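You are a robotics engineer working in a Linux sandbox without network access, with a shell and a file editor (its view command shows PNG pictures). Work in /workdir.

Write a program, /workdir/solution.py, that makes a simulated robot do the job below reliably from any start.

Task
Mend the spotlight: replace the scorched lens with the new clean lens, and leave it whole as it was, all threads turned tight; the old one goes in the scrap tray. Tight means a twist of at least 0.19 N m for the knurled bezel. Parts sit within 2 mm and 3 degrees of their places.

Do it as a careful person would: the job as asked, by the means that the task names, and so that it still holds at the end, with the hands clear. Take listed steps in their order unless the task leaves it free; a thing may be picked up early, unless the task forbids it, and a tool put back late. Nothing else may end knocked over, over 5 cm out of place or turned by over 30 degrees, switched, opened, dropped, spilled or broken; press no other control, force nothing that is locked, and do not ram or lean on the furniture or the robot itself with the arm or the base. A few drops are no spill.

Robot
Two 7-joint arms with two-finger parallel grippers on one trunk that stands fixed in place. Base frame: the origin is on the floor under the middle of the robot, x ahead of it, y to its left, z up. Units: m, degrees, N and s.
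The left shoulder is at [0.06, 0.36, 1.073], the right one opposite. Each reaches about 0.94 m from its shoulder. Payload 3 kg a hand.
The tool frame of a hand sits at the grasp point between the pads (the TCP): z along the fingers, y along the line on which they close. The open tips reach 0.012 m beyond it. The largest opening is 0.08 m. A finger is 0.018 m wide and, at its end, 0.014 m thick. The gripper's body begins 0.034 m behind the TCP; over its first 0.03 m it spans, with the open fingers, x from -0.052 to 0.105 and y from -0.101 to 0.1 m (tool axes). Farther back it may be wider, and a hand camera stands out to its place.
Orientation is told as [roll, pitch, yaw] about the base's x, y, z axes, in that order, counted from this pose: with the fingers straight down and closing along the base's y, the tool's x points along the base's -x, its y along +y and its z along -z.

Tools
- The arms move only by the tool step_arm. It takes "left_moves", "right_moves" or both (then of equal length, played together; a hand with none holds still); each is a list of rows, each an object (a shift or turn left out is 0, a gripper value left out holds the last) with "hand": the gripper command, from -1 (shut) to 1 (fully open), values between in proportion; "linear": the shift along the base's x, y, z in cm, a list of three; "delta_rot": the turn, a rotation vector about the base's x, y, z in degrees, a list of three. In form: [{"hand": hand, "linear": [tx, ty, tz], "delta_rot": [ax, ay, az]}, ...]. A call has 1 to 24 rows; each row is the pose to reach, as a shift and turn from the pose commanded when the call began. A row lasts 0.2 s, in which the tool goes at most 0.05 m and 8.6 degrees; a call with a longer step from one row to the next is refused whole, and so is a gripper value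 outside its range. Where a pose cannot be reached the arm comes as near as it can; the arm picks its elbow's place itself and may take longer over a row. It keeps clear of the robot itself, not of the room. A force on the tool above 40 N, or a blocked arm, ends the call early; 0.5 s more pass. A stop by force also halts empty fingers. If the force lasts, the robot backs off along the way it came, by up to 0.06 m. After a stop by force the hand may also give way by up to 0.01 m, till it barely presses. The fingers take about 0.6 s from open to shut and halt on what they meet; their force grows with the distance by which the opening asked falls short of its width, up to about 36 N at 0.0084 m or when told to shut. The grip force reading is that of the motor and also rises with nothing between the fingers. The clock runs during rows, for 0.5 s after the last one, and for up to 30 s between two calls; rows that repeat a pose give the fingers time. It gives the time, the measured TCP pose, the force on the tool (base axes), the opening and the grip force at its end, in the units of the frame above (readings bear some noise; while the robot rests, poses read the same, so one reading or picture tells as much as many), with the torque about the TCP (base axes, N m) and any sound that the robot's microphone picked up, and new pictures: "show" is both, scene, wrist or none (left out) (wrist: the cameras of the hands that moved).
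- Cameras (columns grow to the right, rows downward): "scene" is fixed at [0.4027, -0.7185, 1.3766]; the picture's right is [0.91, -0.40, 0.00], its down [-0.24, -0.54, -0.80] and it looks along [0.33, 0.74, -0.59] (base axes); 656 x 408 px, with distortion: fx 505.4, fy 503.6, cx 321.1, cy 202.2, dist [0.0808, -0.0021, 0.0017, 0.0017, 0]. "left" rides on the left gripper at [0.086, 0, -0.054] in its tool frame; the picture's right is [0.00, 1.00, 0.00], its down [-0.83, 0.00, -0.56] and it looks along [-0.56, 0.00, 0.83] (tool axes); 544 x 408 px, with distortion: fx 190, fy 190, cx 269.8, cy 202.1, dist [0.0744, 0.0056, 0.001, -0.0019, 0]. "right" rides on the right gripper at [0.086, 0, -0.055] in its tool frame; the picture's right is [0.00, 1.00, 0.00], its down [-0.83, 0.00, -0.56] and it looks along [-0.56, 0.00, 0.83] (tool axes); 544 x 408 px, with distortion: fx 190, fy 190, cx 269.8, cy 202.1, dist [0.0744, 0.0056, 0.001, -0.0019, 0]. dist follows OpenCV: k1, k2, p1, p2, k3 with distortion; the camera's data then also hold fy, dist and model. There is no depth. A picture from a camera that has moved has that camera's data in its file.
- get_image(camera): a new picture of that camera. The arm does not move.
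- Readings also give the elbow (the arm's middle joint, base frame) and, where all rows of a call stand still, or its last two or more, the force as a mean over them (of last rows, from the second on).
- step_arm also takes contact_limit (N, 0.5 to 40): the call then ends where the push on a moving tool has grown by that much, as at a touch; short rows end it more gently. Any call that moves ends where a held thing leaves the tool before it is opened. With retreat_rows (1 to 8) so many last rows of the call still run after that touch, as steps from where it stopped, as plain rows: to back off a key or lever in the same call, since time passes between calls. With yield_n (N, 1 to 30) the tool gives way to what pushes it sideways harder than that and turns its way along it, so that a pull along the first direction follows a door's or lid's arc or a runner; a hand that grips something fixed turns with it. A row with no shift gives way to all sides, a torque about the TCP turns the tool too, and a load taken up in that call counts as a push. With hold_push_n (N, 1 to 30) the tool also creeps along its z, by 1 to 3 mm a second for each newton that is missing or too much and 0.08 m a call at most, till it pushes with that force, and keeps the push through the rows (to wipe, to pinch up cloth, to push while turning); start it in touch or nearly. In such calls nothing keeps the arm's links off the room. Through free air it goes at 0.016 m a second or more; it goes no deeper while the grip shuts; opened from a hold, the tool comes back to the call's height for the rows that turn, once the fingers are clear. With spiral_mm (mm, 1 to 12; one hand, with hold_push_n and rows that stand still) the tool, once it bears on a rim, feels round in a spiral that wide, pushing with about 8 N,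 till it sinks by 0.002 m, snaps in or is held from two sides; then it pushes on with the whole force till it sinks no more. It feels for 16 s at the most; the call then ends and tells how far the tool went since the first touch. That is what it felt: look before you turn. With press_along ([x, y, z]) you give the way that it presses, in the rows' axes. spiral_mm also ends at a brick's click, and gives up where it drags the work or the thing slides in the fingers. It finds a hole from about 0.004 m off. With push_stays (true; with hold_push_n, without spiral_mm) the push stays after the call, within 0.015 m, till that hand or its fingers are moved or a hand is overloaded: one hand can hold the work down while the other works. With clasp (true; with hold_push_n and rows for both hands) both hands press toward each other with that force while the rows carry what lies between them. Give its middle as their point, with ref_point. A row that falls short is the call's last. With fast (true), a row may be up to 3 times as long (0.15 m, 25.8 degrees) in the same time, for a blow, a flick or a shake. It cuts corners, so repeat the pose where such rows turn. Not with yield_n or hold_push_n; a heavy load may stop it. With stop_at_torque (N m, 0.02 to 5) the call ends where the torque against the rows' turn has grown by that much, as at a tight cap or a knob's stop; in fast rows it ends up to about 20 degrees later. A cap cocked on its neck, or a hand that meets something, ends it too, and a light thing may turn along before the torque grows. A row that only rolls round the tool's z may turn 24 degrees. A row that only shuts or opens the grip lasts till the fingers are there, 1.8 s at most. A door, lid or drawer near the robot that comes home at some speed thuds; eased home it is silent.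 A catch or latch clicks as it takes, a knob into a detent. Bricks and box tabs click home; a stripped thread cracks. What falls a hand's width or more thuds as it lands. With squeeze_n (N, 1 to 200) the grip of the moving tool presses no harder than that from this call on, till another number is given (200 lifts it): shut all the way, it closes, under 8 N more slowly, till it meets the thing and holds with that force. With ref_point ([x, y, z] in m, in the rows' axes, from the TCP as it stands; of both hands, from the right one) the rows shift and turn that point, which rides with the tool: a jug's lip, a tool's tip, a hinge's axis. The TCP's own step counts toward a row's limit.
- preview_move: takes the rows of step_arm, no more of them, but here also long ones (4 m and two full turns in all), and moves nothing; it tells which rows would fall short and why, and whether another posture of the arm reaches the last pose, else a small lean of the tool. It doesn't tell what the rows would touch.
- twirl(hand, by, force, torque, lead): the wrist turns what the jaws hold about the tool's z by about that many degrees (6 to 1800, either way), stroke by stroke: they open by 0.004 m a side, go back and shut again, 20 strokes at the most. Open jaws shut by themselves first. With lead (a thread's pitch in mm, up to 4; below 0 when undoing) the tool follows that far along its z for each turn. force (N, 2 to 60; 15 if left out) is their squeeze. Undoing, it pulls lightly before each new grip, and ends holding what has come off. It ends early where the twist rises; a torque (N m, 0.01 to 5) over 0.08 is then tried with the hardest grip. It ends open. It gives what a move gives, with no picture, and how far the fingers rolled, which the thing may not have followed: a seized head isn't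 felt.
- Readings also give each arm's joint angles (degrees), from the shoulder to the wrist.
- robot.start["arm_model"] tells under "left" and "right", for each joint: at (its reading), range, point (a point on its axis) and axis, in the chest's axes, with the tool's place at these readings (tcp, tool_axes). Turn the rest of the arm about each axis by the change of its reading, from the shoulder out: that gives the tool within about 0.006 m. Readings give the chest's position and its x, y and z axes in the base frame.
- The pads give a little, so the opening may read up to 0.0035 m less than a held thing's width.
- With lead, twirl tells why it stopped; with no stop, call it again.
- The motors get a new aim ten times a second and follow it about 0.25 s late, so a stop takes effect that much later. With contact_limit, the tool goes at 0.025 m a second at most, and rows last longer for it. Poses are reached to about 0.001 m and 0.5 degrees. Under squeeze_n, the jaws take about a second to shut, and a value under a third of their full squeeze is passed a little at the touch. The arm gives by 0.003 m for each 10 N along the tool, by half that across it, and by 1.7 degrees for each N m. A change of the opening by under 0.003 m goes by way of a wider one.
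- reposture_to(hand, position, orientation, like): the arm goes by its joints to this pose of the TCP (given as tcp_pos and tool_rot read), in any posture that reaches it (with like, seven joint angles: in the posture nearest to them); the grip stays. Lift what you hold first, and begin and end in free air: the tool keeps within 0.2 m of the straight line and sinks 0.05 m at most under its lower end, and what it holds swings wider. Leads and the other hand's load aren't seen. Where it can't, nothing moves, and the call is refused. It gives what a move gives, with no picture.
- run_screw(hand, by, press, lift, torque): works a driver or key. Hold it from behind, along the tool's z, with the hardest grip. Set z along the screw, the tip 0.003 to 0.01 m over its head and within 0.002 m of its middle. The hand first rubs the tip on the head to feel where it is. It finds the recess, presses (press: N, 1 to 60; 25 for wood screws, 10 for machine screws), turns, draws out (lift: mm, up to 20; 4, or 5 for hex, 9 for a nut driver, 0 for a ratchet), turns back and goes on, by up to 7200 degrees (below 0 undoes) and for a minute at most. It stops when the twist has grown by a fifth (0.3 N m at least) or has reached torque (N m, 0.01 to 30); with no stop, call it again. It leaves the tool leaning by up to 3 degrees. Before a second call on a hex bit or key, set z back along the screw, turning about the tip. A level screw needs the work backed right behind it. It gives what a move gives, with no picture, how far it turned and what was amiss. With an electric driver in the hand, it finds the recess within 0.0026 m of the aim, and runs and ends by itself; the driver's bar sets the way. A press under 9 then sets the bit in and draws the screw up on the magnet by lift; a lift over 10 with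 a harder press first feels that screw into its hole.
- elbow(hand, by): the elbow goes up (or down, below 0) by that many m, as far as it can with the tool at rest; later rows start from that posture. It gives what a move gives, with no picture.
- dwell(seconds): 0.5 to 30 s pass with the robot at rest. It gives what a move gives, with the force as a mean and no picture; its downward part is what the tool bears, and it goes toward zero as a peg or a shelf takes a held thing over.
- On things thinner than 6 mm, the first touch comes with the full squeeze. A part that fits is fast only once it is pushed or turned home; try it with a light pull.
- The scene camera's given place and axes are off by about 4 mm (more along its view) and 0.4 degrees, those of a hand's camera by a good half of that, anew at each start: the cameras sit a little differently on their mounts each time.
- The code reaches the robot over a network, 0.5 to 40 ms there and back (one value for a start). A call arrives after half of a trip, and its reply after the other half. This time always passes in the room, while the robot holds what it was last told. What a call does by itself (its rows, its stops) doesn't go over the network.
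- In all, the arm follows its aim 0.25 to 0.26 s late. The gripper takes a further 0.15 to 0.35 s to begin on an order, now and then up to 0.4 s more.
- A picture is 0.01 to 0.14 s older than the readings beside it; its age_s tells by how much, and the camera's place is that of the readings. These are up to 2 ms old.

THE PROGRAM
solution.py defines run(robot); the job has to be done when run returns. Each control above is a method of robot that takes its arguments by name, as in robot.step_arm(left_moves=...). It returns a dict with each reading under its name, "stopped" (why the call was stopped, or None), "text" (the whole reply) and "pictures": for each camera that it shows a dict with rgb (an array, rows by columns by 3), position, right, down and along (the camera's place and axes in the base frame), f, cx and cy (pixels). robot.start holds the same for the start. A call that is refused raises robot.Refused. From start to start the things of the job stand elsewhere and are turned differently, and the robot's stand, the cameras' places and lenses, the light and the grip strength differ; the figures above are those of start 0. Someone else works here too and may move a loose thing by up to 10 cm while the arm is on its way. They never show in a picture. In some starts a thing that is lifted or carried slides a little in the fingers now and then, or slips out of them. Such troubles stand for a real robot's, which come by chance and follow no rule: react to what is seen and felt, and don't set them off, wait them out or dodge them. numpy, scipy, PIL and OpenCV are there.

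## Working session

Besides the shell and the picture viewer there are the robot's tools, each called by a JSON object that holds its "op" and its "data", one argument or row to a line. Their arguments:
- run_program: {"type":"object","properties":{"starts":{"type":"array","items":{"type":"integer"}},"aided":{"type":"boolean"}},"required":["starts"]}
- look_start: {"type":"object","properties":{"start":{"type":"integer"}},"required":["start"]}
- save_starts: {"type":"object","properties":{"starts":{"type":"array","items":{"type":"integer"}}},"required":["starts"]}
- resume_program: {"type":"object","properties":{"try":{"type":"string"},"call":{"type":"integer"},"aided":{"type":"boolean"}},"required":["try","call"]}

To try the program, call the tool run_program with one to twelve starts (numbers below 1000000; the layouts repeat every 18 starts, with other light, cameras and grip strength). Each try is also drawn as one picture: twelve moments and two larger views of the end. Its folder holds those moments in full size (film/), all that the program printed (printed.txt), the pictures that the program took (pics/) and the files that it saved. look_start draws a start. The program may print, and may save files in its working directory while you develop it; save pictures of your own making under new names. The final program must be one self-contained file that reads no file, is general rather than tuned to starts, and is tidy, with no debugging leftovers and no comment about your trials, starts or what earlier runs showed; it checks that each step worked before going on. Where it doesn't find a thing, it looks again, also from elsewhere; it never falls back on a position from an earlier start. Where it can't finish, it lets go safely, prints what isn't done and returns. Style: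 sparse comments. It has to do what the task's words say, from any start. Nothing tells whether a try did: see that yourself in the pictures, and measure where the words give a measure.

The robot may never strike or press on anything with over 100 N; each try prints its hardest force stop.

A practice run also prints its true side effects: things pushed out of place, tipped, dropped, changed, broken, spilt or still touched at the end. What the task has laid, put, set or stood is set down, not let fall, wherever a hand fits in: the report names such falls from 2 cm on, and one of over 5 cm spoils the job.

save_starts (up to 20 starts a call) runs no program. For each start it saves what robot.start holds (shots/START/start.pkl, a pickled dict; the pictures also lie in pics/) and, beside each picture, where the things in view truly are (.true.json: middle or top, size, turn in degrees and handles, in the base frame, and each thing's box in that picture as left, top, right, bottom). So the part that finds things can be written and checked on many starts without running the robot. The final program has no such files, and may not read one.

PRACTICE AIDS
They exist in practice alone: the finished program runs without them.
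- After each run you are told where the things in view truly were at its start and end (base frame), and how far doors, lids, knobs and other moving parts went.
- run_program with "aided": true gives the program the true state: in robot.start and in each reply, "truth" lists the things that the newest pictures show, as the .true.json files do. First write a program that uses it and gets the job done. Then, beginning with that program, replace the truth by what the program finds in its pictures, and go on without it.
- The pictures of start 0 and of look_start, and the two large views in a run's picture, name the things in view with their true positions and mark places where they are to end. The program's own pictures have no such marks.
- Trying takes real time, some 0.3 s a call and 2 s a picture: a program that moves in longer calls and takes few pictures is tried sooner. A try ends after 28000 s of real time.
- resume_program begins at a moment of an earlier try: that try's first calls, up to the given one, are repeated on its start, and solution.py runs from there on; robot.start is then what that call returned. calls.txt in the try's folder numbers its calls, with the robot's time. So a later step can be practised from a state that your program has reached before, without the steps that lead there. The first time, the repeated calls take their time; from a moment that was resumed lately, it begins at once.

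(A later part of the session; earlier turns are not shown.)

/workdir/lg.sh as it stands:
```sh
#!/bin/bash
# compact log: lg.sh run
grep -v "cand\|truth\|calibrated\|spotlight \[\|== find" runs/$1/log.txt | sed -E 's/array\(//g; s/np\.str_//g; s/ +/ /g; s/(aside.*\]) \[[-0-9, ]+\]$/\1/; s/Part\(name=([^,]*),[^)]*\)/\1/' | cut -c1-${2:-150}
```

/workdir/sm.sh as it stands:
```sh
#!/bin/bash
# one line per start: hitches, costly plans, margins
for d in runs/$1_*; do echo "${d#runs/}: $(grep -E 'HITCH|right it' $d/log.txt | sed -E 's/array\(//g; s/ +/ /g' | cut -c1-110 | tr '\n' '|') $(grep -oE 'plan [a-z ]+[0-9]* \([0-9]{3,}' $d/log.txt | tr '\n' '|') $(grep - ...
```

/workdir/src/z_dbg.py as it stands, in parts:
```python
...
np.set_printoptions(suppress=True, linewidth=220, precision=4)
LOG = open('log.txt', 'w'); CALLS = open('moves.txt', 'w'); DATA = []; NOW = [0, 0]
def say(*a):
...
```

{"op": "run_program", "data": {
  "starts": [114,124,125,126,127,128,129,130,131,132,133,134]
}}

```text
start 114: the program ran to its end; ended at 288 s after 200 calls; force stops 0; side effects: none; picture: runs/034_start114/film.png
truly, at the start (base frame, m): clean lens middle [0.735, -0.131, 0.749], turned -161.0 degrees; knurled bezel middle [0.765, -0.01, 0.825], turned -90.0 degrees; scorched lens middle [0.765, -0.01, 0.827], turned -90.0 degrees; scrap top [0.669, 0.058, 0.744], turned 158.0 degrees; red plug middle [0.585, -0.359, 0.746], turned -90.0 degrees; yellow plug middle [0.629, -0.302, 0.746], turned -90.0 degrees; glow paint jar middle [0.67, 0.38, 0.767], turned -90.0 degrees; blue plug middle [0.673, -0.314, 0.746], turned -90.0 degrees; scrap tray middle [0.669, 0.058, 0.752], turned 158.0 degrees; red tape gun middle [0.734, 0.256, 0.769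], turned 2.0 degrees; green plug middle [0.717, -0.352, 0.746], turned -90.0 degrees; cobweb pack middle [0.77, 0.38, 0.758], turned -2.0 degrees; wall kit carton right bottom flap middle [0.63, 0.52, 0.744], turned to -0.0 degrees (shut 90.0, open 0.0)
truly, at the end (base frame, m): clean lens middle [0.766, -0.01, 0.827], turned -161.0 degrees; knurled bezel middle [0.765, -0.01, 0.825], turned 8.0 degrees; scorched lens middle [0.67, 0.057, 0.753], turned -82.0 degrees; scrap top [0.669, 0.058, 0.744], turned 158.0 degrees; red plug middle [0.585, -0.359, 0.746], turned -90.0 degrees; wall kit carton back bottom flap middle [0.626, 0.55, 0.751], turned to 0.0 degrees (shut 90.0, open 0.0); wall kit carton right bottom flap middle [0.63, 0.52, 0.744], turned to -0.0 degrees (shut 90.0, open 0.0); glow paint jar middle [0.67, 0.38, 0.767], turned -90.0 degrees; yellow plug middle [0.629, -0.302, 0.746], turned -90.0 degrees; blue plug middle [0.673, -0.314, 0.746], turned -90.0 degrees; wall kit carton right wall middle [0.715, 0.52, 0.744], turned to 2.0 degrees (shut 90.0, open 0.0); wall kit carton back wall middle [0.715, 0.55, 0.751], turned to 178.0 degrees (shut 90.0, open 0.0); green plug middle [0.717, -0.352, 0.746], turned -90.0 degrees
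truly, parts that move: wall kit carton right bottom flap turns from 90 (shut) to 0 (open) degrees: -0 at the start, -0 to -0 on the way, -0 at the end; wall kit carton right wall turns from 90 (shut) to 0 (open) degrees: 2 at the start, 2 to 2 on the way, 2 at the end; wall kit carton back bottom flap turns from 90 (shut) to 0 (open) degrees: 0 at the start, 0 to 0 on the way, 0 at the end; wall kit carton back wall turns from 90 (shut) to 0 (open) degrees: 178 at the start, 178 to 178 on the way, 178 at the end
Done: the clean lens is in, the bezel is tight and the scorched lens is in the tray.

start 124: the program ran to its end; ended at 305 s after 221 calls; force stops 0; side effects: none; picture: runs/034_start124/film.png
truly, at the start (base frame, m): clean lens middle [0.66, 0.147, 0.749], turned -68.0 degrees; knurled bezel middle [0.765, 0.04, 0.825], turned -90.0 degrees; scorched lens middle [0.765, 0.04, 0.827], turned -90.0 degrees; scrap top [0.773, -0.096, 0.744], turned -67.0 degrees; red tape gun middle [0.734, 0.306, 0.769], turned 2.0 degrees; glow paint jar middle [0.67, 0.43, 0.767], turned -90.0 degrees; cobweb pack middle [0.77, 0.43, 0.758], turned -2.0 degrees; yellow plug middle [0.629, -0.252, 0.746], turned -90.0 degrees; marking tape roll middle [0.87, 0.43, 0.752], turned 0.0 degrees; red plug middle [0.585, -0.309, 0.746], turned -90.0 degrees; wall kit carton right bottom flap middle [0.63, 0.57, 0.744], turned to -0.0 degrees (shut 90.0, open 0.0); wall kit carton right wall middle [0.715, 0.57, 0.744], turned to 2.0 degrees (shut 90.0, open 0.0); blue plug middle [0.673, -0.264, 0.746], turned -90.0 degrees; wall kit carton back bottom flap middle [0.626, 0.6, 0.751], turned to 0.0 degrees (shut 90.0, open 0.0); wall kit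 carton back wall middle [0.715, 0.6, 0.751], turned to 178.0 degrees (shut 90.0, open 0.0); wall kit carton right top flap middle [0.8, 0.57, 0.744], turned to -0.0 degrees (shut 90.0, open 0.0)
truly, at the end (base frame, m): clean lens middle [0.765, 0.04, 0.827], turned -68.0 degrees; knurled bezel middle [0.765, 0.04, 0.825], turned 39.0 degrees; scorched lens middle [0.771, -0.095, 0.753], turned 172.0 degrees; scrap top [0.773, -0.096, 0.744], turned -67.0 degrees; red plug middle [0.585, -0.309, 0.746], turned -90.0 degrees; yellow plug middle [0.629, -0.252, 0.746], turned -90.0 degrees; blue plug middle [0.673, -0.264, 0.746], turned -90.0 degrees
truly, parts that move: wall kit carton right bottom flap turns from 90 (shut) to 0 (open) degrees: -0 at the start, -0 to -0 on the way, -0 at the end; wall kit carton right wall turns from 90 (shut) to 0 (open) degrees: 2 at the start, 2 to 2 on the way, 2 at the end; wall kit carton back bottom flap turns from 90 (shut) to 0 (open) degrees: 0 at the start, 0 to 0 on the way, 0 at the end; wall kit carton back wall turns from 90 (shut) to 0 (open) degrees: 178 at the start, 178 to 178 on the way, 178 at the end; wall kit carton right top flap turns from 90 (shut) to 0 (open) degrees: -0 at the start, -0 to -0 on the way, -0 at the end
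Done: the clean lens is in, the bezel is tight and the scorched lens is in the tray.

start 125: the program ran to its end; ended at 360 s after 239 calls; force stops 0; side effects: none; picture: runs/034_start125/film.png
truly, at the start (base frame, m): clean lens middle [0.645, 0.035, 0.749], turned 33.0 degrees; knurled bezel middle [0.815, -0.11, 0.825], turned -90.0 degrees; scorched lens middle [0.815, -0.11, 0.827], turned -90.0 degrees; scrap top [0.821, -0.231, 0.744], turned -106.0 degrees; glow paint jar middle [0.72, 0.28, 0.767], turned -90.0 degrees; yellow plug middle [0.679, -0.402, 0.746], turned -90.0 degrees; red plug middle [0.635, -0.459, 0.746], turned -90.0 degrees; red tape gun middle [0.784, 0.156, 0.769], turned 2.0 degrees; cobweb pack middle [0.82, 0.28, 0.758], turned -2.0 degrees; blue plug middle [0.723, -0.414, 0.746], turned -90.0 degrees; wall kit carton right bottom flap middle [0.68, 0.42, 0.744], turned to -0.0 degrees (shut 90.0, open 0.0); wall kit carton back bottom flap middle [0.676, 0.45, 0.751], turned to 0.0 degrees (shut 90.0, open 0.0); green plug middle [0.767, -0.452, 0.746], turned -90.0 degrees; wall kit carton right wall middle [0.765, 0.42, 0.744], turned to 2.0 degrees (shut 90.0, open 0.0); scrap tray middle [0.821, -0.231, 0.752], turned -106.0 degrees; wall kit carton back wall middle [0.765, 0.45, 0.751], turned to 178.0 degrees (shut 90.0, open 0.0)
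truly, at the end (base frame, m): clean lens middle [0.815, -0.109, 0.827], turned 26.0 degrees; knurled bezel middle [0.815, -0.11, 0.825], turned 170.0 degrees; scorched lens middle [0.826, -0.234, 0.753], turned -109.0 degrees; scrap top [0.821, -0.231, 0.744], turned -106.0 degrees; red plug middle [0.635, -0.459, 0.746], turned -90.0 degrees; wall kit carton back bottom flap middle [0.676, 0.45, 0.751], turned to 0.0 degrees (shut 90.0, open 0.0); yellow plug middle [0.679, -0.402, 0.746], turned -90.0 degrees; wall kit carton right bottom flap middle [0.68, 0.42, 0.744], turned to -0.0 degrees (shut 90.0, open 0.0); blue plug middle [0.723, -0.414, 0.746], turned -90.0 degrees; wall kit carton front bottom flap middle [0.676, 0.6, 0.742], turned to 0.0 degrees (shut 90.0, open 0.0); wall kit carton left bottom flap middle [0.68, 0.63, 0.748], turned to 0.0 degrees (shut 90.0, open 0.0); glow paint jar middle [0.72, 0.28, 0.767], turned -90.0 degrees
truly, parts that move: wall kit carton right bottom flap turns from 90 (shut) to 0 (open) degrees: -0 at the start, -0 to -0 on the way, -0 at the end; wall kit carton back bottom flap turns from 90 (shut) to 0 (open) degrees: 0 at the start, 0 to 0 on the way, 0 at the end; wall kit carton right wall turns from 90 (shut) to 0 (open) degrees: 2 at the start, 2 to 2 on the way, 2 at the end; wall kit carton back wall turns from 90 (shut) to 0 (open) degrees: 178 at the start, 178 to 178 on the way, 178 at the end; wall kit carton front bottom flap turns from 90 (shut) to 0 (open) degrees: 0 at the start, 0 to 0 on the way, 0 at the end; wall kit carton left bottom flap turns from 90 (shut) to 0 (open) degrees: 0 at the start, 0 to 0 on the way, 0 at the end; wall kit carton right top flap turns from 90 (shut) to 0 (open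) degrees: -0 at the start, -0 to -0 on the way, -0 at the end; wall kit carton back top flap turns from 90 (shut) to 0 (open) degrees: 0 at the start, 0 to 0 on the way, 0 at the end
Done: the clean lens is in, the bezel is tight and the scorched lens is in the tray.

start 126: the program ran to its end; ended at 333 s after 246 calls; force stops 0; side effects: none; picture: runs/034_start126/film.png
truly, at the start (base frame, m): clean lens middle [0.786, 0.0, 0.749], turned 145.0 degrees; knurled bezel middle [0.765, -0.11, 0.825], turned -90.0 degrees; scorched lens middle [0.765, -0.11, 0.827], turned -90.0 degrees; scrap top [0.66, -0.25, 0.744], turned -91.0 degrees; red plug middle [0.585, -0.459, 0.746], turned -90.0 degrees; yellow plug middle [0.629, -0.402, 0.746], turned -90.0 degrees; glow paint jar middle [0.67, 0.28, 0.767], turned -90.0 degrees; blue plug middle [0.673, -0.414, 0.746], turned -90.0 degrees; red tape gun middle [0.734, 0.156, 0.769], turned 2.0 degrees; green plug middle [0.717, -0.452, 0.746], turned -90.0 degrees; scrap tray middle [0.66, -0.25, 0.752], turned -91.0 degrees; cobweb pack middle [0.77, 0.28, 0.758], turned -2.0 degrees; wall kit carton right bottom flap middle [0.63, 0.42, 0.744], turned to -0.0 degrees (shut 90.0, open 0.0); wall kit carton back bottom flap middle [0.626, 0.45, 0.751], turned to 0.0 degrees (shut 90.0, open 0.0); wall kit carton right wall middle [0.715, 0.42, 0.744], turned to 2.0 degrees (shut 90.0, open 0.0); marking tape roll middle [0.87, 0.28, 0.752], turned 0.0 degrees
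truly, at the end (base frame, m): clean lens middle [0.765, -0.11, 0.827], turned 178.0 degrees; knurled bezel middle [0.765, -0.11, 0.825], turned -22.0 degrees; scorched lens middle [0.661, -0.248, 0.753], turned -89.0 degrees; scrap top [0.66, -0.25, 0.744], turned -91.0 degrees; red plug middle [0.585, -0.459, 0.746], turned -90.0 degrees; wall kit carton back bottom flap middle [0.626, 0.45, 0.751], turned to 0.0 degrees (shut 90.0, open 0.0); yellow plug middle [0.629, -0.402, 0.746], turned -90.0 degrees; wall kit carton right bottom flap middle [0.63, 0.42, 0.744], turned to -0.0 degrees (shut 90.0, open 0.0); blue plug middle [0.673, -0.414, 0.746], turned -90.0 degrees; wall kit carton front bottom flap middle [0.626, 0.6, 0.742], turned to 0.0 degrees (shut 90.0, open 0.0); wall kit carton left bottom flap middle [0.63, 0.63, 0.748], turned to 0.0 degrees (shut 90.0, open 0.0); glow paint jar middle [0.67, 0.28, 0.767], turned -90.0 degrees; wall kit carton back wall middle [0.715, 0.45, 0.751], turned to 178.0 degrees (shut 90.0, open 0.0); green plug middle [0.717, -0.452, 0.746], turned -90.0 degrees; wall kit carton right wall middle [0.715, 0.42, 0.744], turned to 2.0 degrees (shut 90.0, open 0.0); scrap tray middle [0.66, -0.25, 0.752], turned -91.0 degrees
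truly, parts that move: wall kit carton right bottom flap turns from 90 (shut) to 0 (open) degrees: -0 at the start, -0 to -0 on the way, -0 at the end; wall kit carton back bottom flap turns from 90 (shut) to 0 (open) degrees: 0 at the start, 0 to 0 on the way, 0 at the end; wall kit carton right wall turns from 90 (shut) to 0 (open) degrees: 2 at the start, 2 to 2 on the way, 2 at the end; wall kit carton back wall turns from 90 (shut) to 0 (open) degrees: 178 at the start, 178 to 178 on the way, 178 at the end; wall kit carton front bottom flap turns from 90 (shut) to 0 (open) degrees: 0 at the start, 0 to 0 on the way, 0 at the end; wall kit carton left bottom flap turns from 90 (shut) to 0 (open) degrees: 0 at the start, 0 to 0 on the way, 0 at the end; wall kit carton right top flap turns from 90 (shut) to 0 (open) degrees: -0 at the start, -0 to -0 on the way, -0 at the end
Done: the clean lens is in, the bezel is tight and the scorched lens is in the tray.

start 127: the program ran to its end; ended at 294 s after 204 calls; force stops 0; side effects: none; picture: runs/034_start127/film.png
truly, at the start (base frame, m): clean lens middle [0.701, -0.041, 0.749], turned 137.0 degrees; knurled bezel middle [0.815, -0.11, 0.825], turned -90.0 degrees; scorched lens middle [0.815, -0.11, 0.827], turned -90.0 degrees; scrap top [0.72, -0.211, 0.744], turned -119.0 degrees; red plug middle [0.635, -0.459, 0.746], turned -90.0 degrees; yellow plug middle [0.679, -0.402, 0.746], turned -90.0 degrees; glow paint jar middle [0.72, 0.28, 0.767], turned -90.0 degrees; blue plug middle [0.723, -0.414, 0.746], turned -90.0 degrees; red tape gun middle [0.784, 0.156, 0.769], turned 2.0 degrees; scrap tray middle [0.72, -0.211, 0.752], turned -119.0 degrees; green plug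 middle [0.767, -0.452, 0.746], turned -90.0 degrees; cobweb pack middle [0.82, 0.28, 0.758], turned -2.0 degrees
truly, at the end (base frame, m): clean lens middle [0.816, -0.11, 0.827], turned 137.0 degrees; knurled bezel middle [0.815, -0.11, 0.825], turned -58.0 degrees; scorched lens middle [0.723, -0.213, 0.753], turned -96.0 degrees; scrap top [0.72, -0.211, 0.744], turned -119.0 degrees; red plug middle [0.635, -0.459, 0.746], turned -90.0 degrees; wall kit carton back bottom flap middle [0.676, 0.45, 0.751], turned to 0.0 degrees (shut 90.0, open 0.0); yellow plug middle [0.679, -0.402, 0.746], turned -90.0 degrees; wall kit carton right bottom flap middle [0.68, 0.42, 0.744], turned to -0.0 degrees (shut 90.0, open 0.0); wall kit carton front bottom flap middle [0.676, 0.6, 0.742], turned to 0.0 degrees (shut 90.0, open 0.0); blue plug middle [0.723, -0.414, 0.746], turned -90.0 degrees; wall kit carton left bottom flap middle [0.68, 0.63, 0.748], turned to 0.0 degrees (shut 90.0, open 0.0); glow paint jar middle [0.72, 0.28, 0.767], turned -90.0 degrees
truly, parts that move: wall kit carton right bottom flap turns from 90 (shut) to 0 (open) degrees: -0 at the start, -0 to -0 on the way, -0 at the end; wall kit carton back bottom flap turns from 90 (shut) to 0 (open) degrees: 0 at the start, 0 to 0 on the way, 0 at the end; wall kit carton right wall turns from 90 (shut) to 0 (open) degrees: 2 at the start, 2 to 2 on the way, 2 at the end; wall kit carton back wall turns from 90 (shut) to 0 (open) degrees: 178 at the start, 178 to 178 on the way, 178 at the end; wall kit carton front bottom flap turns from 90 (shut) to 0 (open) degrees: 0 at the start, 0 to 0 on the way, 0 at the end; wall kit carton left bottom flap turns from 90 (shut) to 0 (open) degrees: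 0 at the start, 0 to 0 on the way, 0 at the end; wall kit carton right top flap turns from 90 (shut) to 0 (open) degrees: -0 at the start, -0 to -0 on the way, -0 at the end; wall kit carton back top flap turns from 90 (shut) to 0 (open) degrees: 0 at the start, 0 to 0 on the way, 0 at the end
Done: the clean lens is in, the bezel is tight and the scorched lens is in the tray.

start 128: the program ran to its end; ended at 296 s after 197 calls; force stops 0; side effects: none; picture: runs/034_start128/film.png
truly, at the start (base frame, m): clean lens middle [0.699, -0.059, 0.749], turned 51.0 degrees; knurled bezel middle [0.765, 0.09, 0.825], turned -90.0 degrees; scorched lens middle [0.765, 0.09, 0.827], turned -90.0 degrees; scrap top [0.64, 0.078, 0.744], turned -167.0 degrees; blue plug middle [0.673, -0.214, 0.746], turned -90.0 degrees; yellow plug middle [0.629, -0.202, 0.746], turned -90.0 degrees; green plug middle [0.717, -0.252, 0.746], turned -90.0 degrees; red plug middle [0.585, -0.259, 0.746], turned -90.0 degrees; red tape gun middle [0.734, 0.356, 0.769], turned 2.0 degrees; glow paint jar middle [0.67, 0.48, 0.767], turned -90.0 degrees; scrap tray middle [0.64, 0.078, 0.752], turned -167.0 degrees; cobweb pack middle [0.77, 0.48, 0.758], turned -2.0 degrees; spotlight leaflet middle [0.967, 0.042, 0.873], turned -78.0 degrees
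truly, at the end (base frame, m): clean lens middle [0.765, 0.09, 0.827], turned 50.0 degrees; knurled bezel middle [0.765, 0.09, 0.825], turned -72.0 degrees; scorched lens middle [0.643, 0.076, 0.753], turned -75.0 degrees; scrap top [0.64, 0.078, 0.744], turned -167.0 degrees; glow paint jar middle [0.67, 0.48, 0.767], turned -90.0 degrees; red plug middle [0.585, -0.259, 0.746], turned -90.0 degrees; wall kit carton right bottom flap middle [0.63, 0.62, 0.744], turned to -0.0 degrees (shut 90.0, open 0.0); wall kit carton back bottom flap middle [0.626, 0.65, 0.751], turned to 0.0 degrees (shut 90.0, open 0.0); yellow plug middle [0.629, -0.202, 0.746], turned -90.0 degrees
truly, parts that move: wall kit carton right wall turns from 90 (shut) to 0 (open) degrees: 2 at the start, 2 to 2 on the way, 2 at the end; wall kit carton right top flap turns from 90 (shut) to 0 (open) degrees: -0 at the start, -0 to -0 on the way, -0 at the end; wall kit carton right bottom flap turns from 90 (shut) to 0 (open) degrees: -0 at the start, -0 to -0 on the way, -0 at the end; wall kit carton back bottom flap turns from 90 (shut) to 0 (open) degrees: 0 at the start, 0 to 0 on the way, 0 at the end
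Done: the clean lens is in, the bezel is tight and the scorched lens is in the tray.

start 129: the program ran to its end; ended at 298 s after 217 calls; force stops 0; side effects: none; picture: runs/034_start129/film.png
truly, at the start (base frame, m): clean lens middle [0.668, 0.138, 0.749], turned 85.0 degrees; knurled bezel middle [0.765, -0.01, 0.825], turned -90.0 degrees; scorched lens middle [0.765, -0.01, 0.827], turned -90.0 degrees; scrap top [0.669, -0.17, 0.744], turned -70.0 degrees; scrap tray middle [0.669, -0.17, 0.752], turned -70.0 degrees; yellow plug middle [0.629, -0.302, 0.746], turned -90.0 degrees; red plug middle [0.585, -0.359, 0.746], turned -90.0 degrees; blue plug middle [0.673, -0.314, 0.746], turned -90.0 degrees; green plug middle [0.717, -0.352, 0.746], turned -90.0 degrees; glow paint jar middle [0.67, 0.38, 0.767], turned -90.0 degrees; red tape gun middle [0.734, 0.256, 0.769], turned 2.0 degrees
truly, at the end (base frame, m): clean lens middle [0.765, -0.01, 0.827], turned 85.0 degrees; knurled bezel middle [0.765, -0.01, 0.825], turned -28.0 degrees; scorched lens middle [0.67, -0.168, 0.753], turned -98.0 degrees; scrap top [0.669, -0.17, 0.744], turned -70.0 degrees; red plug middle [0.585, -0.359, 0.746], turned -90.0 degrees; wall kit carton back bottom flap middle [0.626, 0.55, 0.751], turned to 0.0 degrees (shut 90.0, open 0.0); wall kit carton right bottom flap middle [0.63, 0.52, 0.744], turned to -0.0 degrees (shut 90.0, open 0.0); glow paint jar middle [0.67, 0.38, 0.767], turned -90.0 degrees; yellow plug middle [0.629, -0.302, 0.746], turned -90.0 degrees; blue plug middle [0.673, -0.314, 0.746], turned -90.0 degrees; wall kit carton right wall middle [0.715, 0.52, 0.744], turned to 2.0 degrees (shut 90.0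, open 0.0); wall kit carton back wall middle [0.715, 0.55, 0.751], turned to 178.0 degrees (shut 90.0, open 0.0); green plug middle [0.717, -0.352, 0.746], turned -90.0 degrees
truly, parts that move: wall kit carton right bottom flap turns from 90 (shut) to 0 (open) degrees: -0 at the start, -0 to -0 on the way, -0 at the end; wall kit carton right wall turns from 90 (shut) to 0 (open) degrees: 2 at the start, 2 to 2 on the way, 2 at the end; wall kit carton back bottom flap turns from 90 (shut) to 0 (open) degrees: 0 at the start, 0 to 0 on the way, 0 at the end; wall kit carton back wall turns from 90 (shut) to 0 (open) degrees: 178 at the start, 178 to 178 on the way, 178 at the end; wall kit carton right top flap turns from 90 (shut) to 0 (open) degrees: -0 at the start, -0 to -0 on the way, -0 at the end; wall kit carton back top flap turns from 90 (shut) to 0 (open) degrees: 0 at the start, 0 to 0 on the way, 0 at the end
Done: the clean lens is in, the bezel is tight and the scorched lens is in the tray.

start 130: the program ran to its end; ended at 346 s after 236 calls; force stops 0; side effects: none; picture: runs/034_start130/film.png
truly, at the start (base frame, m): clean lens middle [0.878, 0.083, 0.749], turned -73.0 degrees; knurled bezel middle [0.765, -0.01, 0.825], turned -90.0 degrees; scorched lens middle [0.765, -0.01, 0.827], turned -90.0 degrees; scrap top [0.691, -0.176, 0.744], turned -96.0 degrees; glow paint jar middle [0.67, 0.38, 0.767], turned -90.0 degrees; red tape gun middle [0.734, 0.256, 0.769], turned 2.0 degrees; red plug middle [0.585, -0.359, 0.746], turned -90.0 degrees; yellow plug middle [0.629, -0.302, 0.746], turned -90.0 degrees; blue plug middle [0.673, -0.314, 0.746], turned -90.0 degrees; cobweb pack middle [0.77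, 0.38, 0.758], turned -2.0 degrees; green plug middle [0.717, -0.352, 0.746], turned -90.0 degrees; scrap tray middle [0.691, -0.176, 0.752], turned -96.0 degrees; wall kit carton right bottom flap middle [0.63, 0.52, 0.744], turned to -0.0 degrees (shut 90.0, open 0.0)
truly, at the end (base frame, m): clean lens middle [0.765, -0.009, 0.827], turned -66.0 degrees; knurled bezel middle [0.765, -0.01, 0.825], turned -2.0 degrees; scorched lens middle [0.693, -0.182, 0.753], turned -71.0 degrees; scrap top [0.691, -0.177, 0.744], turned -95.0 degrees; red plug middle [0.585, -0.359, 0.746], turned -90.0 degrees; yellow plug middle [0.629, -0.302, 0.746], turned -90.0 degrees; blue plug middle [0.673, -0.314, 0.746], turned -90.0 degrees; green plug middle [0.717, -0.352, 0.746], turned -90.0 degrees
truly, parts that move: wall kit carton right bottom flap turns from 90 (shut) to 0 (open) degrees: -0 at the start, -0 to -0 on the way, -0 at the end; wall kit carton right wall turns from 90 (shut) to 0 (open) degrees: 2 at the start, 2 to 2 on the way, 2 at the end; wall kit carton back bottom flap turns from 90 (shut) to 0 (open) degrees: 0 at the start, 0 to 0 on the way, 0 at the end; wall kit carton back wall turns from 90 (shut) to 0 (open) degrees: 178 at the start, 178 to 178 on the way, 178 at the end
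Done: the clean lens is in, the bezel is tight and the scorched lens is in the tray.

start 131: the program ran to its end; ended at 323 s after 223 calls; force stops 0; side effects: none; picture: runs/034_start131/film.png
truly, at the start (base frame, m): clean lens middle [0.819, -0.035, 0.749], turned 7.0 degrees; knurled bezel middle [0.765, 0.09, 0.825], turned -90.0 degrees; scorched lens middle [0.765, 0.09, 0.827], turned -90.0 degrees; scrap top [0.633, 0.095, 0.744], turned 27.0 degrees; red plug middle [0.585, -0.259, 0.746], turned -90.0 degrees; yellow plug middle [0.629, -0.202, 0.746], turned -90.0 degrees; scrap tray middle [0.633, 0.095, 0.752], turned 27.0 degrees; blue plug middle [0.673, -0.214, 0.746], turned -90.0 degrees; green plug middle [0.717, -0.252, 0.746], turned -90.0 degrees; red tape gun middle [0.734, 0.356, 0.769], turned 2.0 degrees; glow paint jar middle [0.67, 0.48, 0.767], turned -90.0 degrees
truly, at the end (base frame, m): clean lens middle [0.765, 0.089, 0.827], turned 54.0 degrees; knurled bezel middle [0.765, 0.09, 0.825], turned 33.0 degrees; scorched lens middle [0.632, 0.095, 0.753], turned -94.0 degrees; scrap top [0.633, 0.095, 0.744], turned 27.0 degrees; glow paint jar middle [0.67, 0.48, 0.767], turned -90.0 degrees; red plug middle [0.585, -0.259, 0.746], turned -90.0 degrees; wall kit carton right bottom flap middle [0.63, 0.62, 0.744], turned to -0.0 degrees (shut 90.0, open 0.0); wall kit carton back bottom flap middle [0.626, 0.65, 0.751], turned to 0.0 degrees (shut 90.0, open 0.0); yellow plug middle [0.629, -0.202, 0.746], turned -90.0 degrees; red tape gun middle [0.734, 0.356, 0.769], turned 2.0 degrees
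truly, parts that move: wall kit carton right wall turns from 90 (shut) to 0 (open) degrees: 2 at the start, 2 to 2 on the way, 2 at the end; wall kit carton right top flap turns from 90 (shut) to 0 (open) degrees: -0 at the start, -0 to -0 on the way, -0 at the end; wall kit carton right bottom flap turns from 90 (shut) to 0 (open) degrees: -0 at the start, -0 to -0 on the way, -0 at the end; wall kit carton back bottom flap turns from 90 (shut) to 0 (open) degrees: 0 at the start, 0 to 0 on the way, 0 at the end
Done: the clean lens is in, the bezel is tight and the scorched lens is in the tray.

start 132: the program ran to its end; ended at 294 s after 203 calls; force stops 0; side effects: none; picture: runs/034_start132/film.png
truly, at the start (base frame, m): clean lens middle [0.735, -0.131, 0.749], turned -161.0 degrees; knurled bezel middle [0.765, -0.01, 0.825], turned -90.0 degrees; scorched lens middle [0.765, -0.01, 0.827], turned -90.0 degrees; scrap top [0.669, 0.058, 0.744], turned 158.0 degrees; yellow plug middle [0.629, -0.302, 0.746], turned -90.0 degrees; blue plug middle [0.673, -0.314, 0.746], turned -90.0 degrees; red plug middle [0.585, -0.359, 0.746], turned -90.0 degrees; green plug middle [0.717, -0.352, 0.746], turned -90.0 degrees; glow paint jar middle [0.67, 0.38, 0.767], turned -90.0 degrees; red tape gun middle [0.734, 0.256, 0.769], turned 2.0 degrees; scrap tray middle [0.669, 0.058, 0.752], turned 158.0 degrees; cobweb pack middle [0.77, 0.38, 0.758], turned -2.0 degrees
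truly, at the end (base frame, m): clean lens middle [0.765, -0.01, 0.827], turned -162.0 degrees; knurled bezel middle [0.765, -0.01, 0.825], turned 9.0 degrees; scorched lens middle [0.671, 0.058, 0.753], turned -79.0 degrees; scrap top [0.669, 0.058, 0.744], turned 158.0 degrees; red plug middle [0.585, -0.359, 0.746], turned -90.0 degrees; wall kit carton back bottom flap middle [0.626, 0.55, 0.751], turned to 0.0 degrees (shut 90.0, open 0.0); wall kit carton right bottom flap middle [0.63, 0.52, 0.744], turned to -0.0 degrees (shut 90.0, open 0.0); glow paint jar middle [0.67, 0.38, 0.767], turned -90.0 degrees; yellow plug middle [0.629, -0.302, 0.746], turned -90.0 degrees; blue plug middle [0.673, -0.314, 0.746], turned -90.0 degrees; wall kit carton right wall middle [0.715, 0.52, 0.744], turned to 2.0 degrees (shut 90.0, open 0.0); wall kit carton back wall middle [0.715, 0.55, 0.751], turned to 178.0 degrees (shut 90.0, open 0.0); green plug middle [0.717, -0.352, 0.746], turned -90.0 degrees
truly, parts that move: wall kit carton right bottom flap turns from 90 (shut) to 0 (open) degrees: -0 at the start, -0 to -0 on the way, -0 at the end; wall kit carton right wall turns from 90 (shut) to 0 (open) degrees: 2 at the start, 2 to 2 on the way, 2 at the end; wall kit carton back bottom flap turns from 90 (shut) to 0 (open) degrees: 0 at the start, 0 to 0 on the way, 0 at the end; wall kit carton back wall turns from 90 (shut) to 0 (open) degrees: 178 at the start, 178 to 178 on the way, 178 at the end
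Done: the clean lens is in, the bezel is tight and the scorched lens is in the tray.

start 133: the program ran to its end; ended at 294 s after 213 calls; force stops 0; side effects: none; picture: runs/034_start133/film.png
truly, at the start (base frame, m): clean lens middle [0.662, 0.055, 0.749], turned 75.0 degrees; knurled bezel middle [0.765, 0.09, 0.825], turned -90.0 degrees; scorched lens middle [0.765, 0.09, 0.827], turned -90.0 degrees; scrap top [0.707, -0.058, 0.744], turned -92.0 degrees; yellow plug middle [0.629, -0.202, 0.746], turned -90.0 degrees; blue plug middle [0.673, -0.214, 0.746], turned -90.0 degrees; red plug middle [0.585, -0.259, 0.746], turned -90.0 degrees; green plug middle [0.717, -0.252, 0.746], turned -90.0 degrees; scrap tray middle [0.707, -0.058, 0.752], turned -92.0 degrees; red tape gun middle [0.734, 0.356, 0.769], turned 2.0 degrees; glow paint jar middle [0.67, 0.48, 0.767], turned -90.0 degrees; cobweb pack middle [0.77, 0.48, 0.758], turned -2.0 degrees
truly, at the end (base frame, m): clean lens middle [0.765, 0.089, 0.827], turned 75.0 degrees; knurled bezel middle [0.765, 0.09, 0.825], turned -62.0 degrees; scorched lens middle [0.708, -0.063, 0.753], turned -92.0 degrees; scrap top [0.707, -0.058, 0.744], turned -92.0 degrees; glow paint jar middle [0.67, 0.48, 0.767], turned -90.0 degrees; red plug middle [0.585, -0.259, 0.746], turned -90.0 degrees; wall kit carton back bottom flap middle [0.626, 0.65, 0.751], turned to 0.0 degrees (shut 90.0, open 0.0); yellow plug middle [0.629, -0.202, 0.746], turned -90.0 degrees
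truly, parts that move: wall kit carton right bottom flap turns from 90 (shut) to 0 (open) degrees: -0 at the start, -0 to -0 on the way, -0 at the end; wall kit carton back bottom flap turns from 90 (shut) to 0 (open) degrees: 0 at the start, 0 to 0 on the way, 0 at the end
Done: the clean lens is in, the bezel is tight and the scorched lens is in the tray.

start 134: the program ran to its end; ended at 286 s after 208 calls; force stops 0; side effects: none; picture: runs/034_start134/film.png
truly, at the start (base frame, m): clean lens middle [0.712, 0.087, 0.749], turned -4.0 degrees; knurled bezel middle [0.765, -0.01, 0.825], turned -90.0 degrees; scorched lens middle [0.765, -0.01, 0.827], turned -90.0 degrees; scrap top [0.653, -0.132, 0.744], turned -86.0 degrees; red plug middle [0.585, -0.359, 0.746], turned -90.0 degrees; yellow plug middle [0.629, -0.302, 0.746], turned -90.0 degrees; blue plug middle [0.673, -0.314, 0.746], turned -90.0 degrees; green plug middle [0.717, -0.352, 0.746], turned -90.0 degrees; scrap tray middle [0.653, -0.132, 0.752], turned -86.0 degrees; red tape gun middle [0.734, 0.256, 0.769], turned 2.0 degrees; glow paint jar middle [0.67, 0.38, 0.767], turned -90.0 degrees
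truly, at the end (base frame, m): clean lens middle [0.765, -0.01, 0.827], turned -4.0 degrees; knurled bezel middle [0.765, -0.01, 0.825], turned -29.0 degrees; scorched lens middle [0.655, -0.132, 0.753], turned -55.0 degrees; scrap top [0.653, -0.132, 0.744], turned -86.0 degrees; red plug middle [0.585, -0.359, 0.746], turned -90.0 degrees; wall kit carton back bottom flap middle [0.626, 0.55, 0.751], turned to 0.0 degrees (shut 90.0, open 0.0); wall kit carton right bottom flap middle [0.63, 0.52, 0.744], turned to -0.0 degrees (shut 90.0, open 0.0); glow paint jar middle [0.67, 0.38, 0.767], turned -90.0 degrees; yellow plug middle [0.629, -0.302, 0.746], turned -90.0 degrees; blue plug middle [0.673, -0.314, 0.746], turned -90.0 degrees; wall kit carton right wall middle [0.715, 0.52, 0.744], turned to 2.0 degrees (shut 90.0, open 0.0); wall kit carton back wall middle [0.715, 0.55, 0.751], turned to 178.0 degrees (shut 90.0, open 0.0); green plug middle [0.717, -0.352, 0.746], turned -90.0 degrees; wall kit carton front bottom flap middle [0.626, 0.7, 0.742], turned to 0.0 degrees (shut 90.0, open 0.0)
truly, parts that move: wall kit carton right bottom flap turns from 90 (shut) to 0 (open) degrees: -0 at the start, -0 to -0 on the way, -0 at the end; wall kit carton right wall turns from 90 (shut) to 0 (open) degrees: 2 at the start, 2 to 2 on the way, 2 at the end; wall kit carton back bottom flap turns from 90 (shut) to 0 (open) degrees: 0 at the start, 0 to 0 on the way, 0 at the end; wall kit carton back wall turns from 90 (shut) to 0 (open) degrees: 178 at the start, 178 to 178 on the way, 178 at the end; wall kit carton front bottom flap turns from 90 (shut) to 0 (open) degrees: 0 at the start, 0 to 0 on the way, 0 at the end; wall kit carton right top flap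 turns from 90 (shut) to 0 (open) degrees: -0 at the start, -0 to -0 on the way, -0 at the end
Done: the clean lens is in, the bezel is tight and the scorched lens is in the tray.
```

```bash
cd /workdir && ./sm.sh 034; mkdir -p keep/src_v6 && cp src/*.py keep/src_v6/; grep -H "hold_push_n" runs/034_*/moves.txt | cut -c1-270 | sed 's/runs.034_start//; s/moves.txt//'; grep -H "seat " runs/034_*/log.txt | sed 's/runs.034_start//; s/log.txt//'
```

```text
034_start114:   lens 0.0941 screwed 1082 0.0 
034_start124:   lens 0.0939 screwed 1081 -0.2 
034_start125:   lens 0.0938 screwed 1086 -0.1 
034_start126:   lens 0.0939 screwed 1082 -0.2 
034_start127:   lens 0.0941 screwed 1081 -0.2 
034_start128:   lens 0.0938 screwed 1083 0.0 
034_start129:   lens 0.094 screwed 1081 0.1 
034_start130:   lens 0.0939 screwed 1085 0.0 
034_start131:   lens 0.0939 screwed 1083 -0.1 
034_start132:   lens 0.0937 screwed 1083 0.0 
034_start133:   lens 0.0942 screwed 1087 -0.1 
034_start134:   lens 0.0939 screwed 1082 0.0 
114/:111 r 165.0 8  {'hold_push_n': 8} [ 0.7654 -0.0097  0.838 ] [ 0.2  0.1 98.8] F [-2.2  0.7  2.7] Mz -0.05 w 0.0405 
124/:158 l 217.0 8  {'hold_push_n': 8} [0.7639 0.0411 0.84  ] [  0.4  -0.3 -56. ] F [-2.4  1.   8.6] Mz -0.02 w 0.0586 
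124/:160 l 221.2 8  {'hold_push_n': 8, 'spiral_mm': 4} [0.7648 0.0404 0.8341] [  0.    0.2 -56.1] F [ 0.5 -1.   1.6] Mz -0.02 w 0.0586 ['the left tool went since the first touch: [0.0009, -0.0008, -0.0059]', 'stopped in row 8 (left hand): it sank 
126/:141 r 197.7 8  {'hold_push_n': 8} [ 0.7648 -0.1097  0.8417] [ -0.2   0.3 169.3] F [-5.7 -2.1  8. ] Mz 0.0 w 0.0408 
126/:143 r 205.3 8  {'hold_push_n': 8, 'spiral_mm': 4} [ 0.7633 -0.1102  0.8367] [ -0.4   0.  169.7] F [1.4 0.8 0.7] Mz 0.02 w 0.0408 ['the right tool went since the first touch: [-0.0016, -0.0003, -0.0048]', 'stopped in row 8 (right hand): it san
127/:111 r 163.5 8  {'hold_push_n': 8} [ 0.8156 -0.1088  0.8425] [ -0.3   0.  106.1] F [-6.3 -0.3  8.3] Mz -0.05 w 0.0406 
127/:113 r 170.0 8  {'hold_push_n': 8, 'spiral_mm': 4} [ 0.8154 -0.1086  0.8375] [  0.5  -0.1 106.8] F [-1.1 -2.  -0.4] Mz 0.03 w 0.0406 ['the right tool went since the first touch: [-0.0002, 0.0001, -0.0049]', 'stopped in row 8 (right hand): it s
129/:153 r 210.0 8  {'hold_push_n': 8} [ 0.7655 -0.01    0.8393] [ -0.3  -0.2 137.5] F [-3.1 -1.6  7.5] Mz -0.03 w 0.0568 
129/:155 r 215.2 8  {'hold_push_n': 8, 'spiral_mm': 4} [ 0.7642 -0.0093  0.8333] [  0.    0.8 137.5] F [-0.1  0.   1.1] Mz 0.03 w 0.0568 ['the right tool went since the first touch: [-0.0013, 0.0006, -0.0059]', 'stopped in row 8 (right hand): it s
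130/:173 r 257.6 8  {'hold_push_n': 8} [ 0.7655 -0.0101  0.8342] [  0.    0.  -15.2] F [-4.1 -6.   7.2] Mz -0.04 w 0.0568 
131/:155 l 225.7 8  {'hold_push_n': 8} [0.7656 0.0909 0.8388] [ 0.   0.3 49.2] F [-2.4  2.2  7. ] Mz -0.08 w 0.0568 
131/:157 l 235.1 8  {'hold_push_n': 8, 'spiral_mm': 4} [0.7645 0.0894 0.8342] [ 0.   0.  49.5] F [ 1.6  1.1 -0.4] Mz -0.05 w 0.0568 ['the left tool went since the first touch: [0.0, 0.0, -0.0001]', 'stopped in row 8 (left hand): it sank and bears 
133/:116 l 167.7 8  {'hold_push_n': 8} [0.7655 0.0897 0.8372] [ 0.2 -0.4 12.8] F [0.  2.3 5.1] Mz -0.02 w 0.0411 
134/:114 r 162.8 8  {'hold_push_n': 8} [ 0.7644 -0.0094  0.8372] [  0.2   0.  154.4] F [-6.4 -1.4  6.7] Mz -0.02 w 0.0409 
114/:[111 165.0]    seat clean lens [ 0.0555  0.4638 -0.8356]
114/:[139 205.4]    seat bezel [-0.2493  0.5646 -0.1787]
124/:[121 170.4]    seat clean lens [ 0.2862  0.4239 -0.6958]
124/:[160 221.2]    seat bezel [ 0.276   0.2168 -0.4383]
125/:[115 176.7]    seat clean lens [ 0.1595  0.4579 -0.684 ]
125/:[174 261.9]    seat bezel [ 0.3535 -0.1439 -0.1428]
126/:[143 205.3]    seat clean lens [-1.4478 -0.3124 -1.1724]
126/:[180 249.9]    seat bezel [-0.4545  0.3956 -1.0109]
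127/:[113 170.0]    seat clean lens [ 0.1842  1.2223 -1.1336]
127/:[142 209.7]    seat bezel [-0.4161  0.82   -0.4948]
128/:[105 166.8]    seat clean lens [-0.2393  0.0307 -0.3634]
128/:[134 208.1]    seat bezel [0.0699 0.5486 0.0598]
129/:[118 165.6]    seat clean lens [ 0.0302  0.0363 -0.4833]
129/:[155 215.2]    seat bezel [-0.9743  0.7323 -0.8551]
130/:[137 212.5]    seat clean lens [ 0.2504  0.4495 -0.3265]
130/:[173 257.6]    seat bezel [ 0.5494 -0.4618 -0.8184]
131/:[127 187.2]    seat clean lens [ 0.3213 -0.122  -0.4407]
131/:[157 235.1]    seat bezel [-0.7794 -0.3211 -0.0382]
132/:[105 157.6]    seat clean lens [ 0.2701  0.4019 -0.5001]
132/:[137 201.5]    seat bezel [ 0.2869  0.0046 -0.2446]
133/:[116 167.7]    seat clean lens [ 0.5384  0.2403 -0.568 ]
133/:[149 210.3]    seat bezel [0.433  0.2428 0.2758]
134/:[114 162.8]    seat clean lens [-0.6297  0.8601 -0.9905]
134/:[148 204.7]    seat bezel [-0.4228  0.3772  0.1315]
```

```bash
cd /workdir && awk '$1>=172 && $1<=181' runs/034_start130/moves.txt | grep -v "^ \|^==\|^HITCH" | cut -c1-170; echo; awk '$1>=113 && $1<=120' runs/034_start134/moves.txt | grep -v "^ \|^==\|^HITCH" | cut -c1-170; echo; ./lg.sh 034_start130 160 | head -8; awk '$1>=76 && $1<=104' runs/034_start130/moves.txt | grep -v "^ \|^==\|^HITCH" | cut -c1-200
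```

```text
172 r 255.5 21  {'contact_limit': 3} [ 0.7654 -0.009   0.8399] [  0.    0.  -15.2] F [0.2 1.  0.8] Mz 0.02 w 0.0568 ["stopped in row 15 (right hand): the force on the too
173 r 257.6 8  {'hold_push_n': 8} [ 0.7655 -0.0101  0.8342] [  0.    0.  -15.2] F [-4.1 -6.   7.2] Mz -0.04 w 0.0568 
174 r 259.2 1 0.9750000000000001  [ 0.7655 -0.0102  0.8342] [  0.    0.  -15.2] F [ 0.6 -0.1 -0.1] Mz -0.01 w 0.0789 
175 r 260.1 2   [ 0.7644 -0.0088  0.8307] [  0.    0.  -15.2] F [-0.3  0.3  0.3] Mz -0.03 w 0.0789 
176 r 260.9 1 1.0  [ 0.7644 -0.0089  0.8306] [  0.    0.  -15.2] F [-0.2  0.   0.4] Mz -0.03 w 0.0789 
177 r 263.0 8   [ 0.7648 -0.0077  0.8309] [  0.1   0.3 154.4] F [-0.6  1.2 -0.1] Mz -0.01 w 0.0789 
178 r 263.9 2   [ 0.765  -0.0087  0.8303] [   0.2    0.2 -163. ] F [-0.2  0.5  0.6] Mz 0.03 w 0.0789 
179 r 264.6 1   [ 0.7651 -0.0097  0.8346] [   0.3    0.1 -163.4] F [-0.9 -1.   0.9] Mz 0.0 w 0.0789 
180 r 266.2 1 -1 {'squeeze_n': 25} [ 0.7651 -0.0098  0.8345] [   0.3    0.1 -163.4] F [-0.6  0.   0.2] Mz 0.02 w 0.0571 
181 r 269.5 14  {'stop_at_torque': 0.3} [ 0.7649 -0.0099  0.8335] [ 0.3  0.1 28.4] F [-0.1 -2.5 -0.5] Mz -0.05 w 0.0571 

113 r 160.7 13  {'contact_limit': 3} [ 0.7645 -0.0099  0.8422] [  0.2   0.1 154.4] F [ 0.1 -0.3  0.5] Mz -0.01 w 0.041 ["stopped in row 8 (right hand): the force on the t
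114 r 162.8 8  {'hold_push_n': 8} [ 0.7644 -0.0094  0.8372] [  0.2   0.  154.4] F [-6.4 -1.4  6.7] Mz -0.02 w 0.0409 
115 r 164.3 1 0.5699999999999998  [ 0.7642 -0.0095  0.8372] [  0.2   0.1 154.4] F [-1.  -0.5  0.2] Mz -0.06 w 0.0626 
116 r 165.3 2   [ 0.7653 -0.0097  0.8336] [  0.2   0.1 154.4] F [ 0.   0.6 -0.9] Mz 0.02 w 0.0626 
117 r 166.0 1   [ 0.7659 -0.01    0.8606] [  0.2   0.  154.4] F [ 0.2  0.  -1. ] Mz 0.0 w 0.0626 
118 r 167.1 1 -0.10000000000000009  [ 0.766  -0.0101  0.8615] [  0.2   0.  154.4] F [ 0.6  0.  -0.2] Mz -0.02 w 0.0356 
119 r 167.8 1   [ 0.7645 -0.0096  0.8611] [  0.2   0.  154.4] F [0.  0.8 0.2] Mz 0.0 w 0.0356 
120 r 168.5 1   [ 0.7658 -0.0111  0.8616] [  0.2   0.  154.4] F [0.8 0.6 0.2] Mz -0.02 w 0.0356 

[26 37.9] == take the bezel off and lay it aside
[70 100.6] aside bezel 1 [0.7 0.085 0.7564] [ 0. 0. 164.8114]
[77 114.4] == put the scorched lens in the scrap tray
[77 114.4] plan scorched lens 0 (2, 'right', [ 0.7649, -0.0096, 0.8376]), [ 0. , 0. , 166.427]))
[86 124.7] plan tray (5, 'right', [ 0.6925, -0.18 , 0.7636]), [ 0. , 0. , 185.8856]))
[93 136.9] == put the clean lens in
[93 136.9] plan clean lens 0 (87, 'left', [0.876 , 0.0801, 0.7626]), [ 0. , 30. , -168.931]))
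[110 164.7] aside clean lens 0 [ 0.665 -0.055 0.7656] [ 0. 30. -164.4482]
76 r 113.5 3   [0.6983 0.085  0.8015] [  0.3   0.  164.6] F [ 0.4  0.1 -0.8] Mz -0.02 w 0.0728 
77 r 114.4 2  {'show': 'wrist'} [0.6988 0.0844 0.8027] [  0.3   0.  164.6] F [ 0.2 -0.4 -0.8] Mz 0.04 w 0.0728 
78 r 115.7 3   [0.6998 0.0848 0.8738] [  0.3   0.  164.6] F [ 0.2 -0.5 -0.9] Mz 0.03 w 0.0728 
79 r 117.2 3   [ 0.7635 -0.0089  0.8756] [  0.   -0.2 166.6] F [0.2 0.9 0.3] Mz 0.0 w 0.0728 
80 r 118.1 1 0.5699999999999998  [ 0.7635 -0.0088  0.8756] [  0.   -0.2 166.6] F [ 0.3  0.  -0.3] Mz 0.01 w 0.0619 
81 r 118.8 1   [ 0.7635 -0.0088  0.8756] [  0.   -0.2 166.6] F [-0.6  0.3  0.3] Mz 0.01 w 0.0619 
82 r 119.6 1   [ 0.765  -0.0099  0.8742] [  0.   -0.2 166.6] F [ 0.3  0.  -0.7] Mz -0.02 w 0.0619 
83 r 121.7 8  {'contact_limit': 4} [ 0.7664 -0.0096  0.8364] [  0.   -0.2 166.6] F [-0.2  0.1 -0.3] Mz 0.0 w 0.0619 
84 r 122.4 1   [ 0.7664 -0.0097  0.8364] [  0.   -0.2 166.6] F [ 0.  -0.6  0. ] Mz 0.01 w 0.0619 
85 r 123.2 1   [ 0.7648 -0.0097  0.838 ] [  0.   -0.2 166.5] F [-0.6  0.3  0.2] Mz -0.01 w 0.0619 
86 r 124.7 1 -1 {'squeeze_n': 25} [ 0.7648 -0.0097  0.8379] [  0.   -0.2 166.5] F [0.2 0.2 0.8] Mz 0.02 w 0.0407 
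87 r 128.4 15   [ 0.6933 -0.1796  0.8017] [  -0.1   -0.3 -174.2] F [0.  0.2 0.1] Mz 0.02 w 0.0407 
88 r 129.3 2  {'show': 'wrist'} [ 0.6934 -0.1797  0.8017] [   0.    -0.3 -174.2] F [ 0.1  0.6 -0.5] Mz 0.0 w 0.0407 
89 r 130.9 5  {'contact_limit': 4} [ 0.6924 -0.1809  0.7781] [   0.     0.1 -174.2] F [-0.1 -0.6  0.2] Mz 0.03 w 0.0407 
90 r 133.7 23  {'contact_limit': 3} [ 0.6925 -0.1809  0.7641] [   0.     0.  -174.2] F [ 0.7 -0.2 -0.3] Mz -0.02 w 0.0407 ["stopped in row 12 (right hand): the force on the tool changed by as much as 
91 r 134.9 1 0.21999999999999997  [ 0.6925 -0.1811  0.7641] [   0.     0.1 -174.2] F [-0.2  0.2  0. ] Mz -0.02 w 0.0486 
92 r 136.0 3   [ 0.693  -0.1808  0.8091] [   0.     0.1 -174.2] F [ 0.8 -0.3  0. ] Mz 0.03 w 0.0486 
93 r 136.9 2  {'show': 'wrist'} [ 0.693  -0.1806  0.809 ] [   0.     0.1 -174.2] F [-0.5 -0.1 -0.4] Mz 0.0 w 0.0486 
94 r 138.2 3   [ 0.6926 -0.1799  0.8751] [   0.     0.1 -174.2] F [ 0.9 -0.1 -1.1] Mz 0.0 w 0.0486 
95 r 142.9 21   [ 0.4535 -0.4171  1.0313] [ 0.   0.  23.1] F [-0.1 -0.5  0. ] Mz -0.01 w 0.0486 
96 r 144.1 3   [ 0.4199 -0.4492  1.0526] [0.1 0.  0.2] F [-0.4 -0.5  0.5] Mz 0.02 w 0.0486 
97 l 149.2 22   [0.8772 0.0781 0.8745] [  -0.1   29.7 -169. ] F [-0.1 -0.1 -0.9] Mz 0.0 w 0.0801 
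98 l 150.1 1 0.5699999999999998  [0.8772 0.0782 0.8744] [  -0.1   29.8 -169. ] F [ 0.1 -0.2 -0.5] Mz 0.02 w 0.063 
99 l 151.0 2  {'show': 'wrist'} [0.8772 0.0783 0.8744] [  -0.1   29.8 -169. ] F [0.3 0.8 0.6] Mz -0.03 w 0.063 
100 l 151.9 1   [0.8765 0.0846 0.8761] [  -0.1   29.9 -169. ] F [ 1.1 -0.3  0.8] Mz -0.02 w 0.063 
101 l 152.7 1   [0.8765 0.086  0.875 ] [  -0.1   29.8 -169. ] F [-0.3  0.3  0.7] Mz 0.01 w 0.063 
102 l 153.4 1   [0.8747 0.0857 0.8739] [  -0.1   29.8 -169. ] F [0.3 0.4 0.8] Mz -0.02 w 0.063 
103 l 154.1 1   [0.8748 0.0859 0.8752] [  -0.1   29.8 -169. ] F [ 0.2 -0.2  0.8] Mz 0.01 w 0.063 
104 l 157.4 14  {'contact_limit': 4} [0.8743 0.0865 0.8073] [  -0.1   29.7 -169. ] F [0.4 0.9 1.1] Mz -0.02 w 0.063 
```

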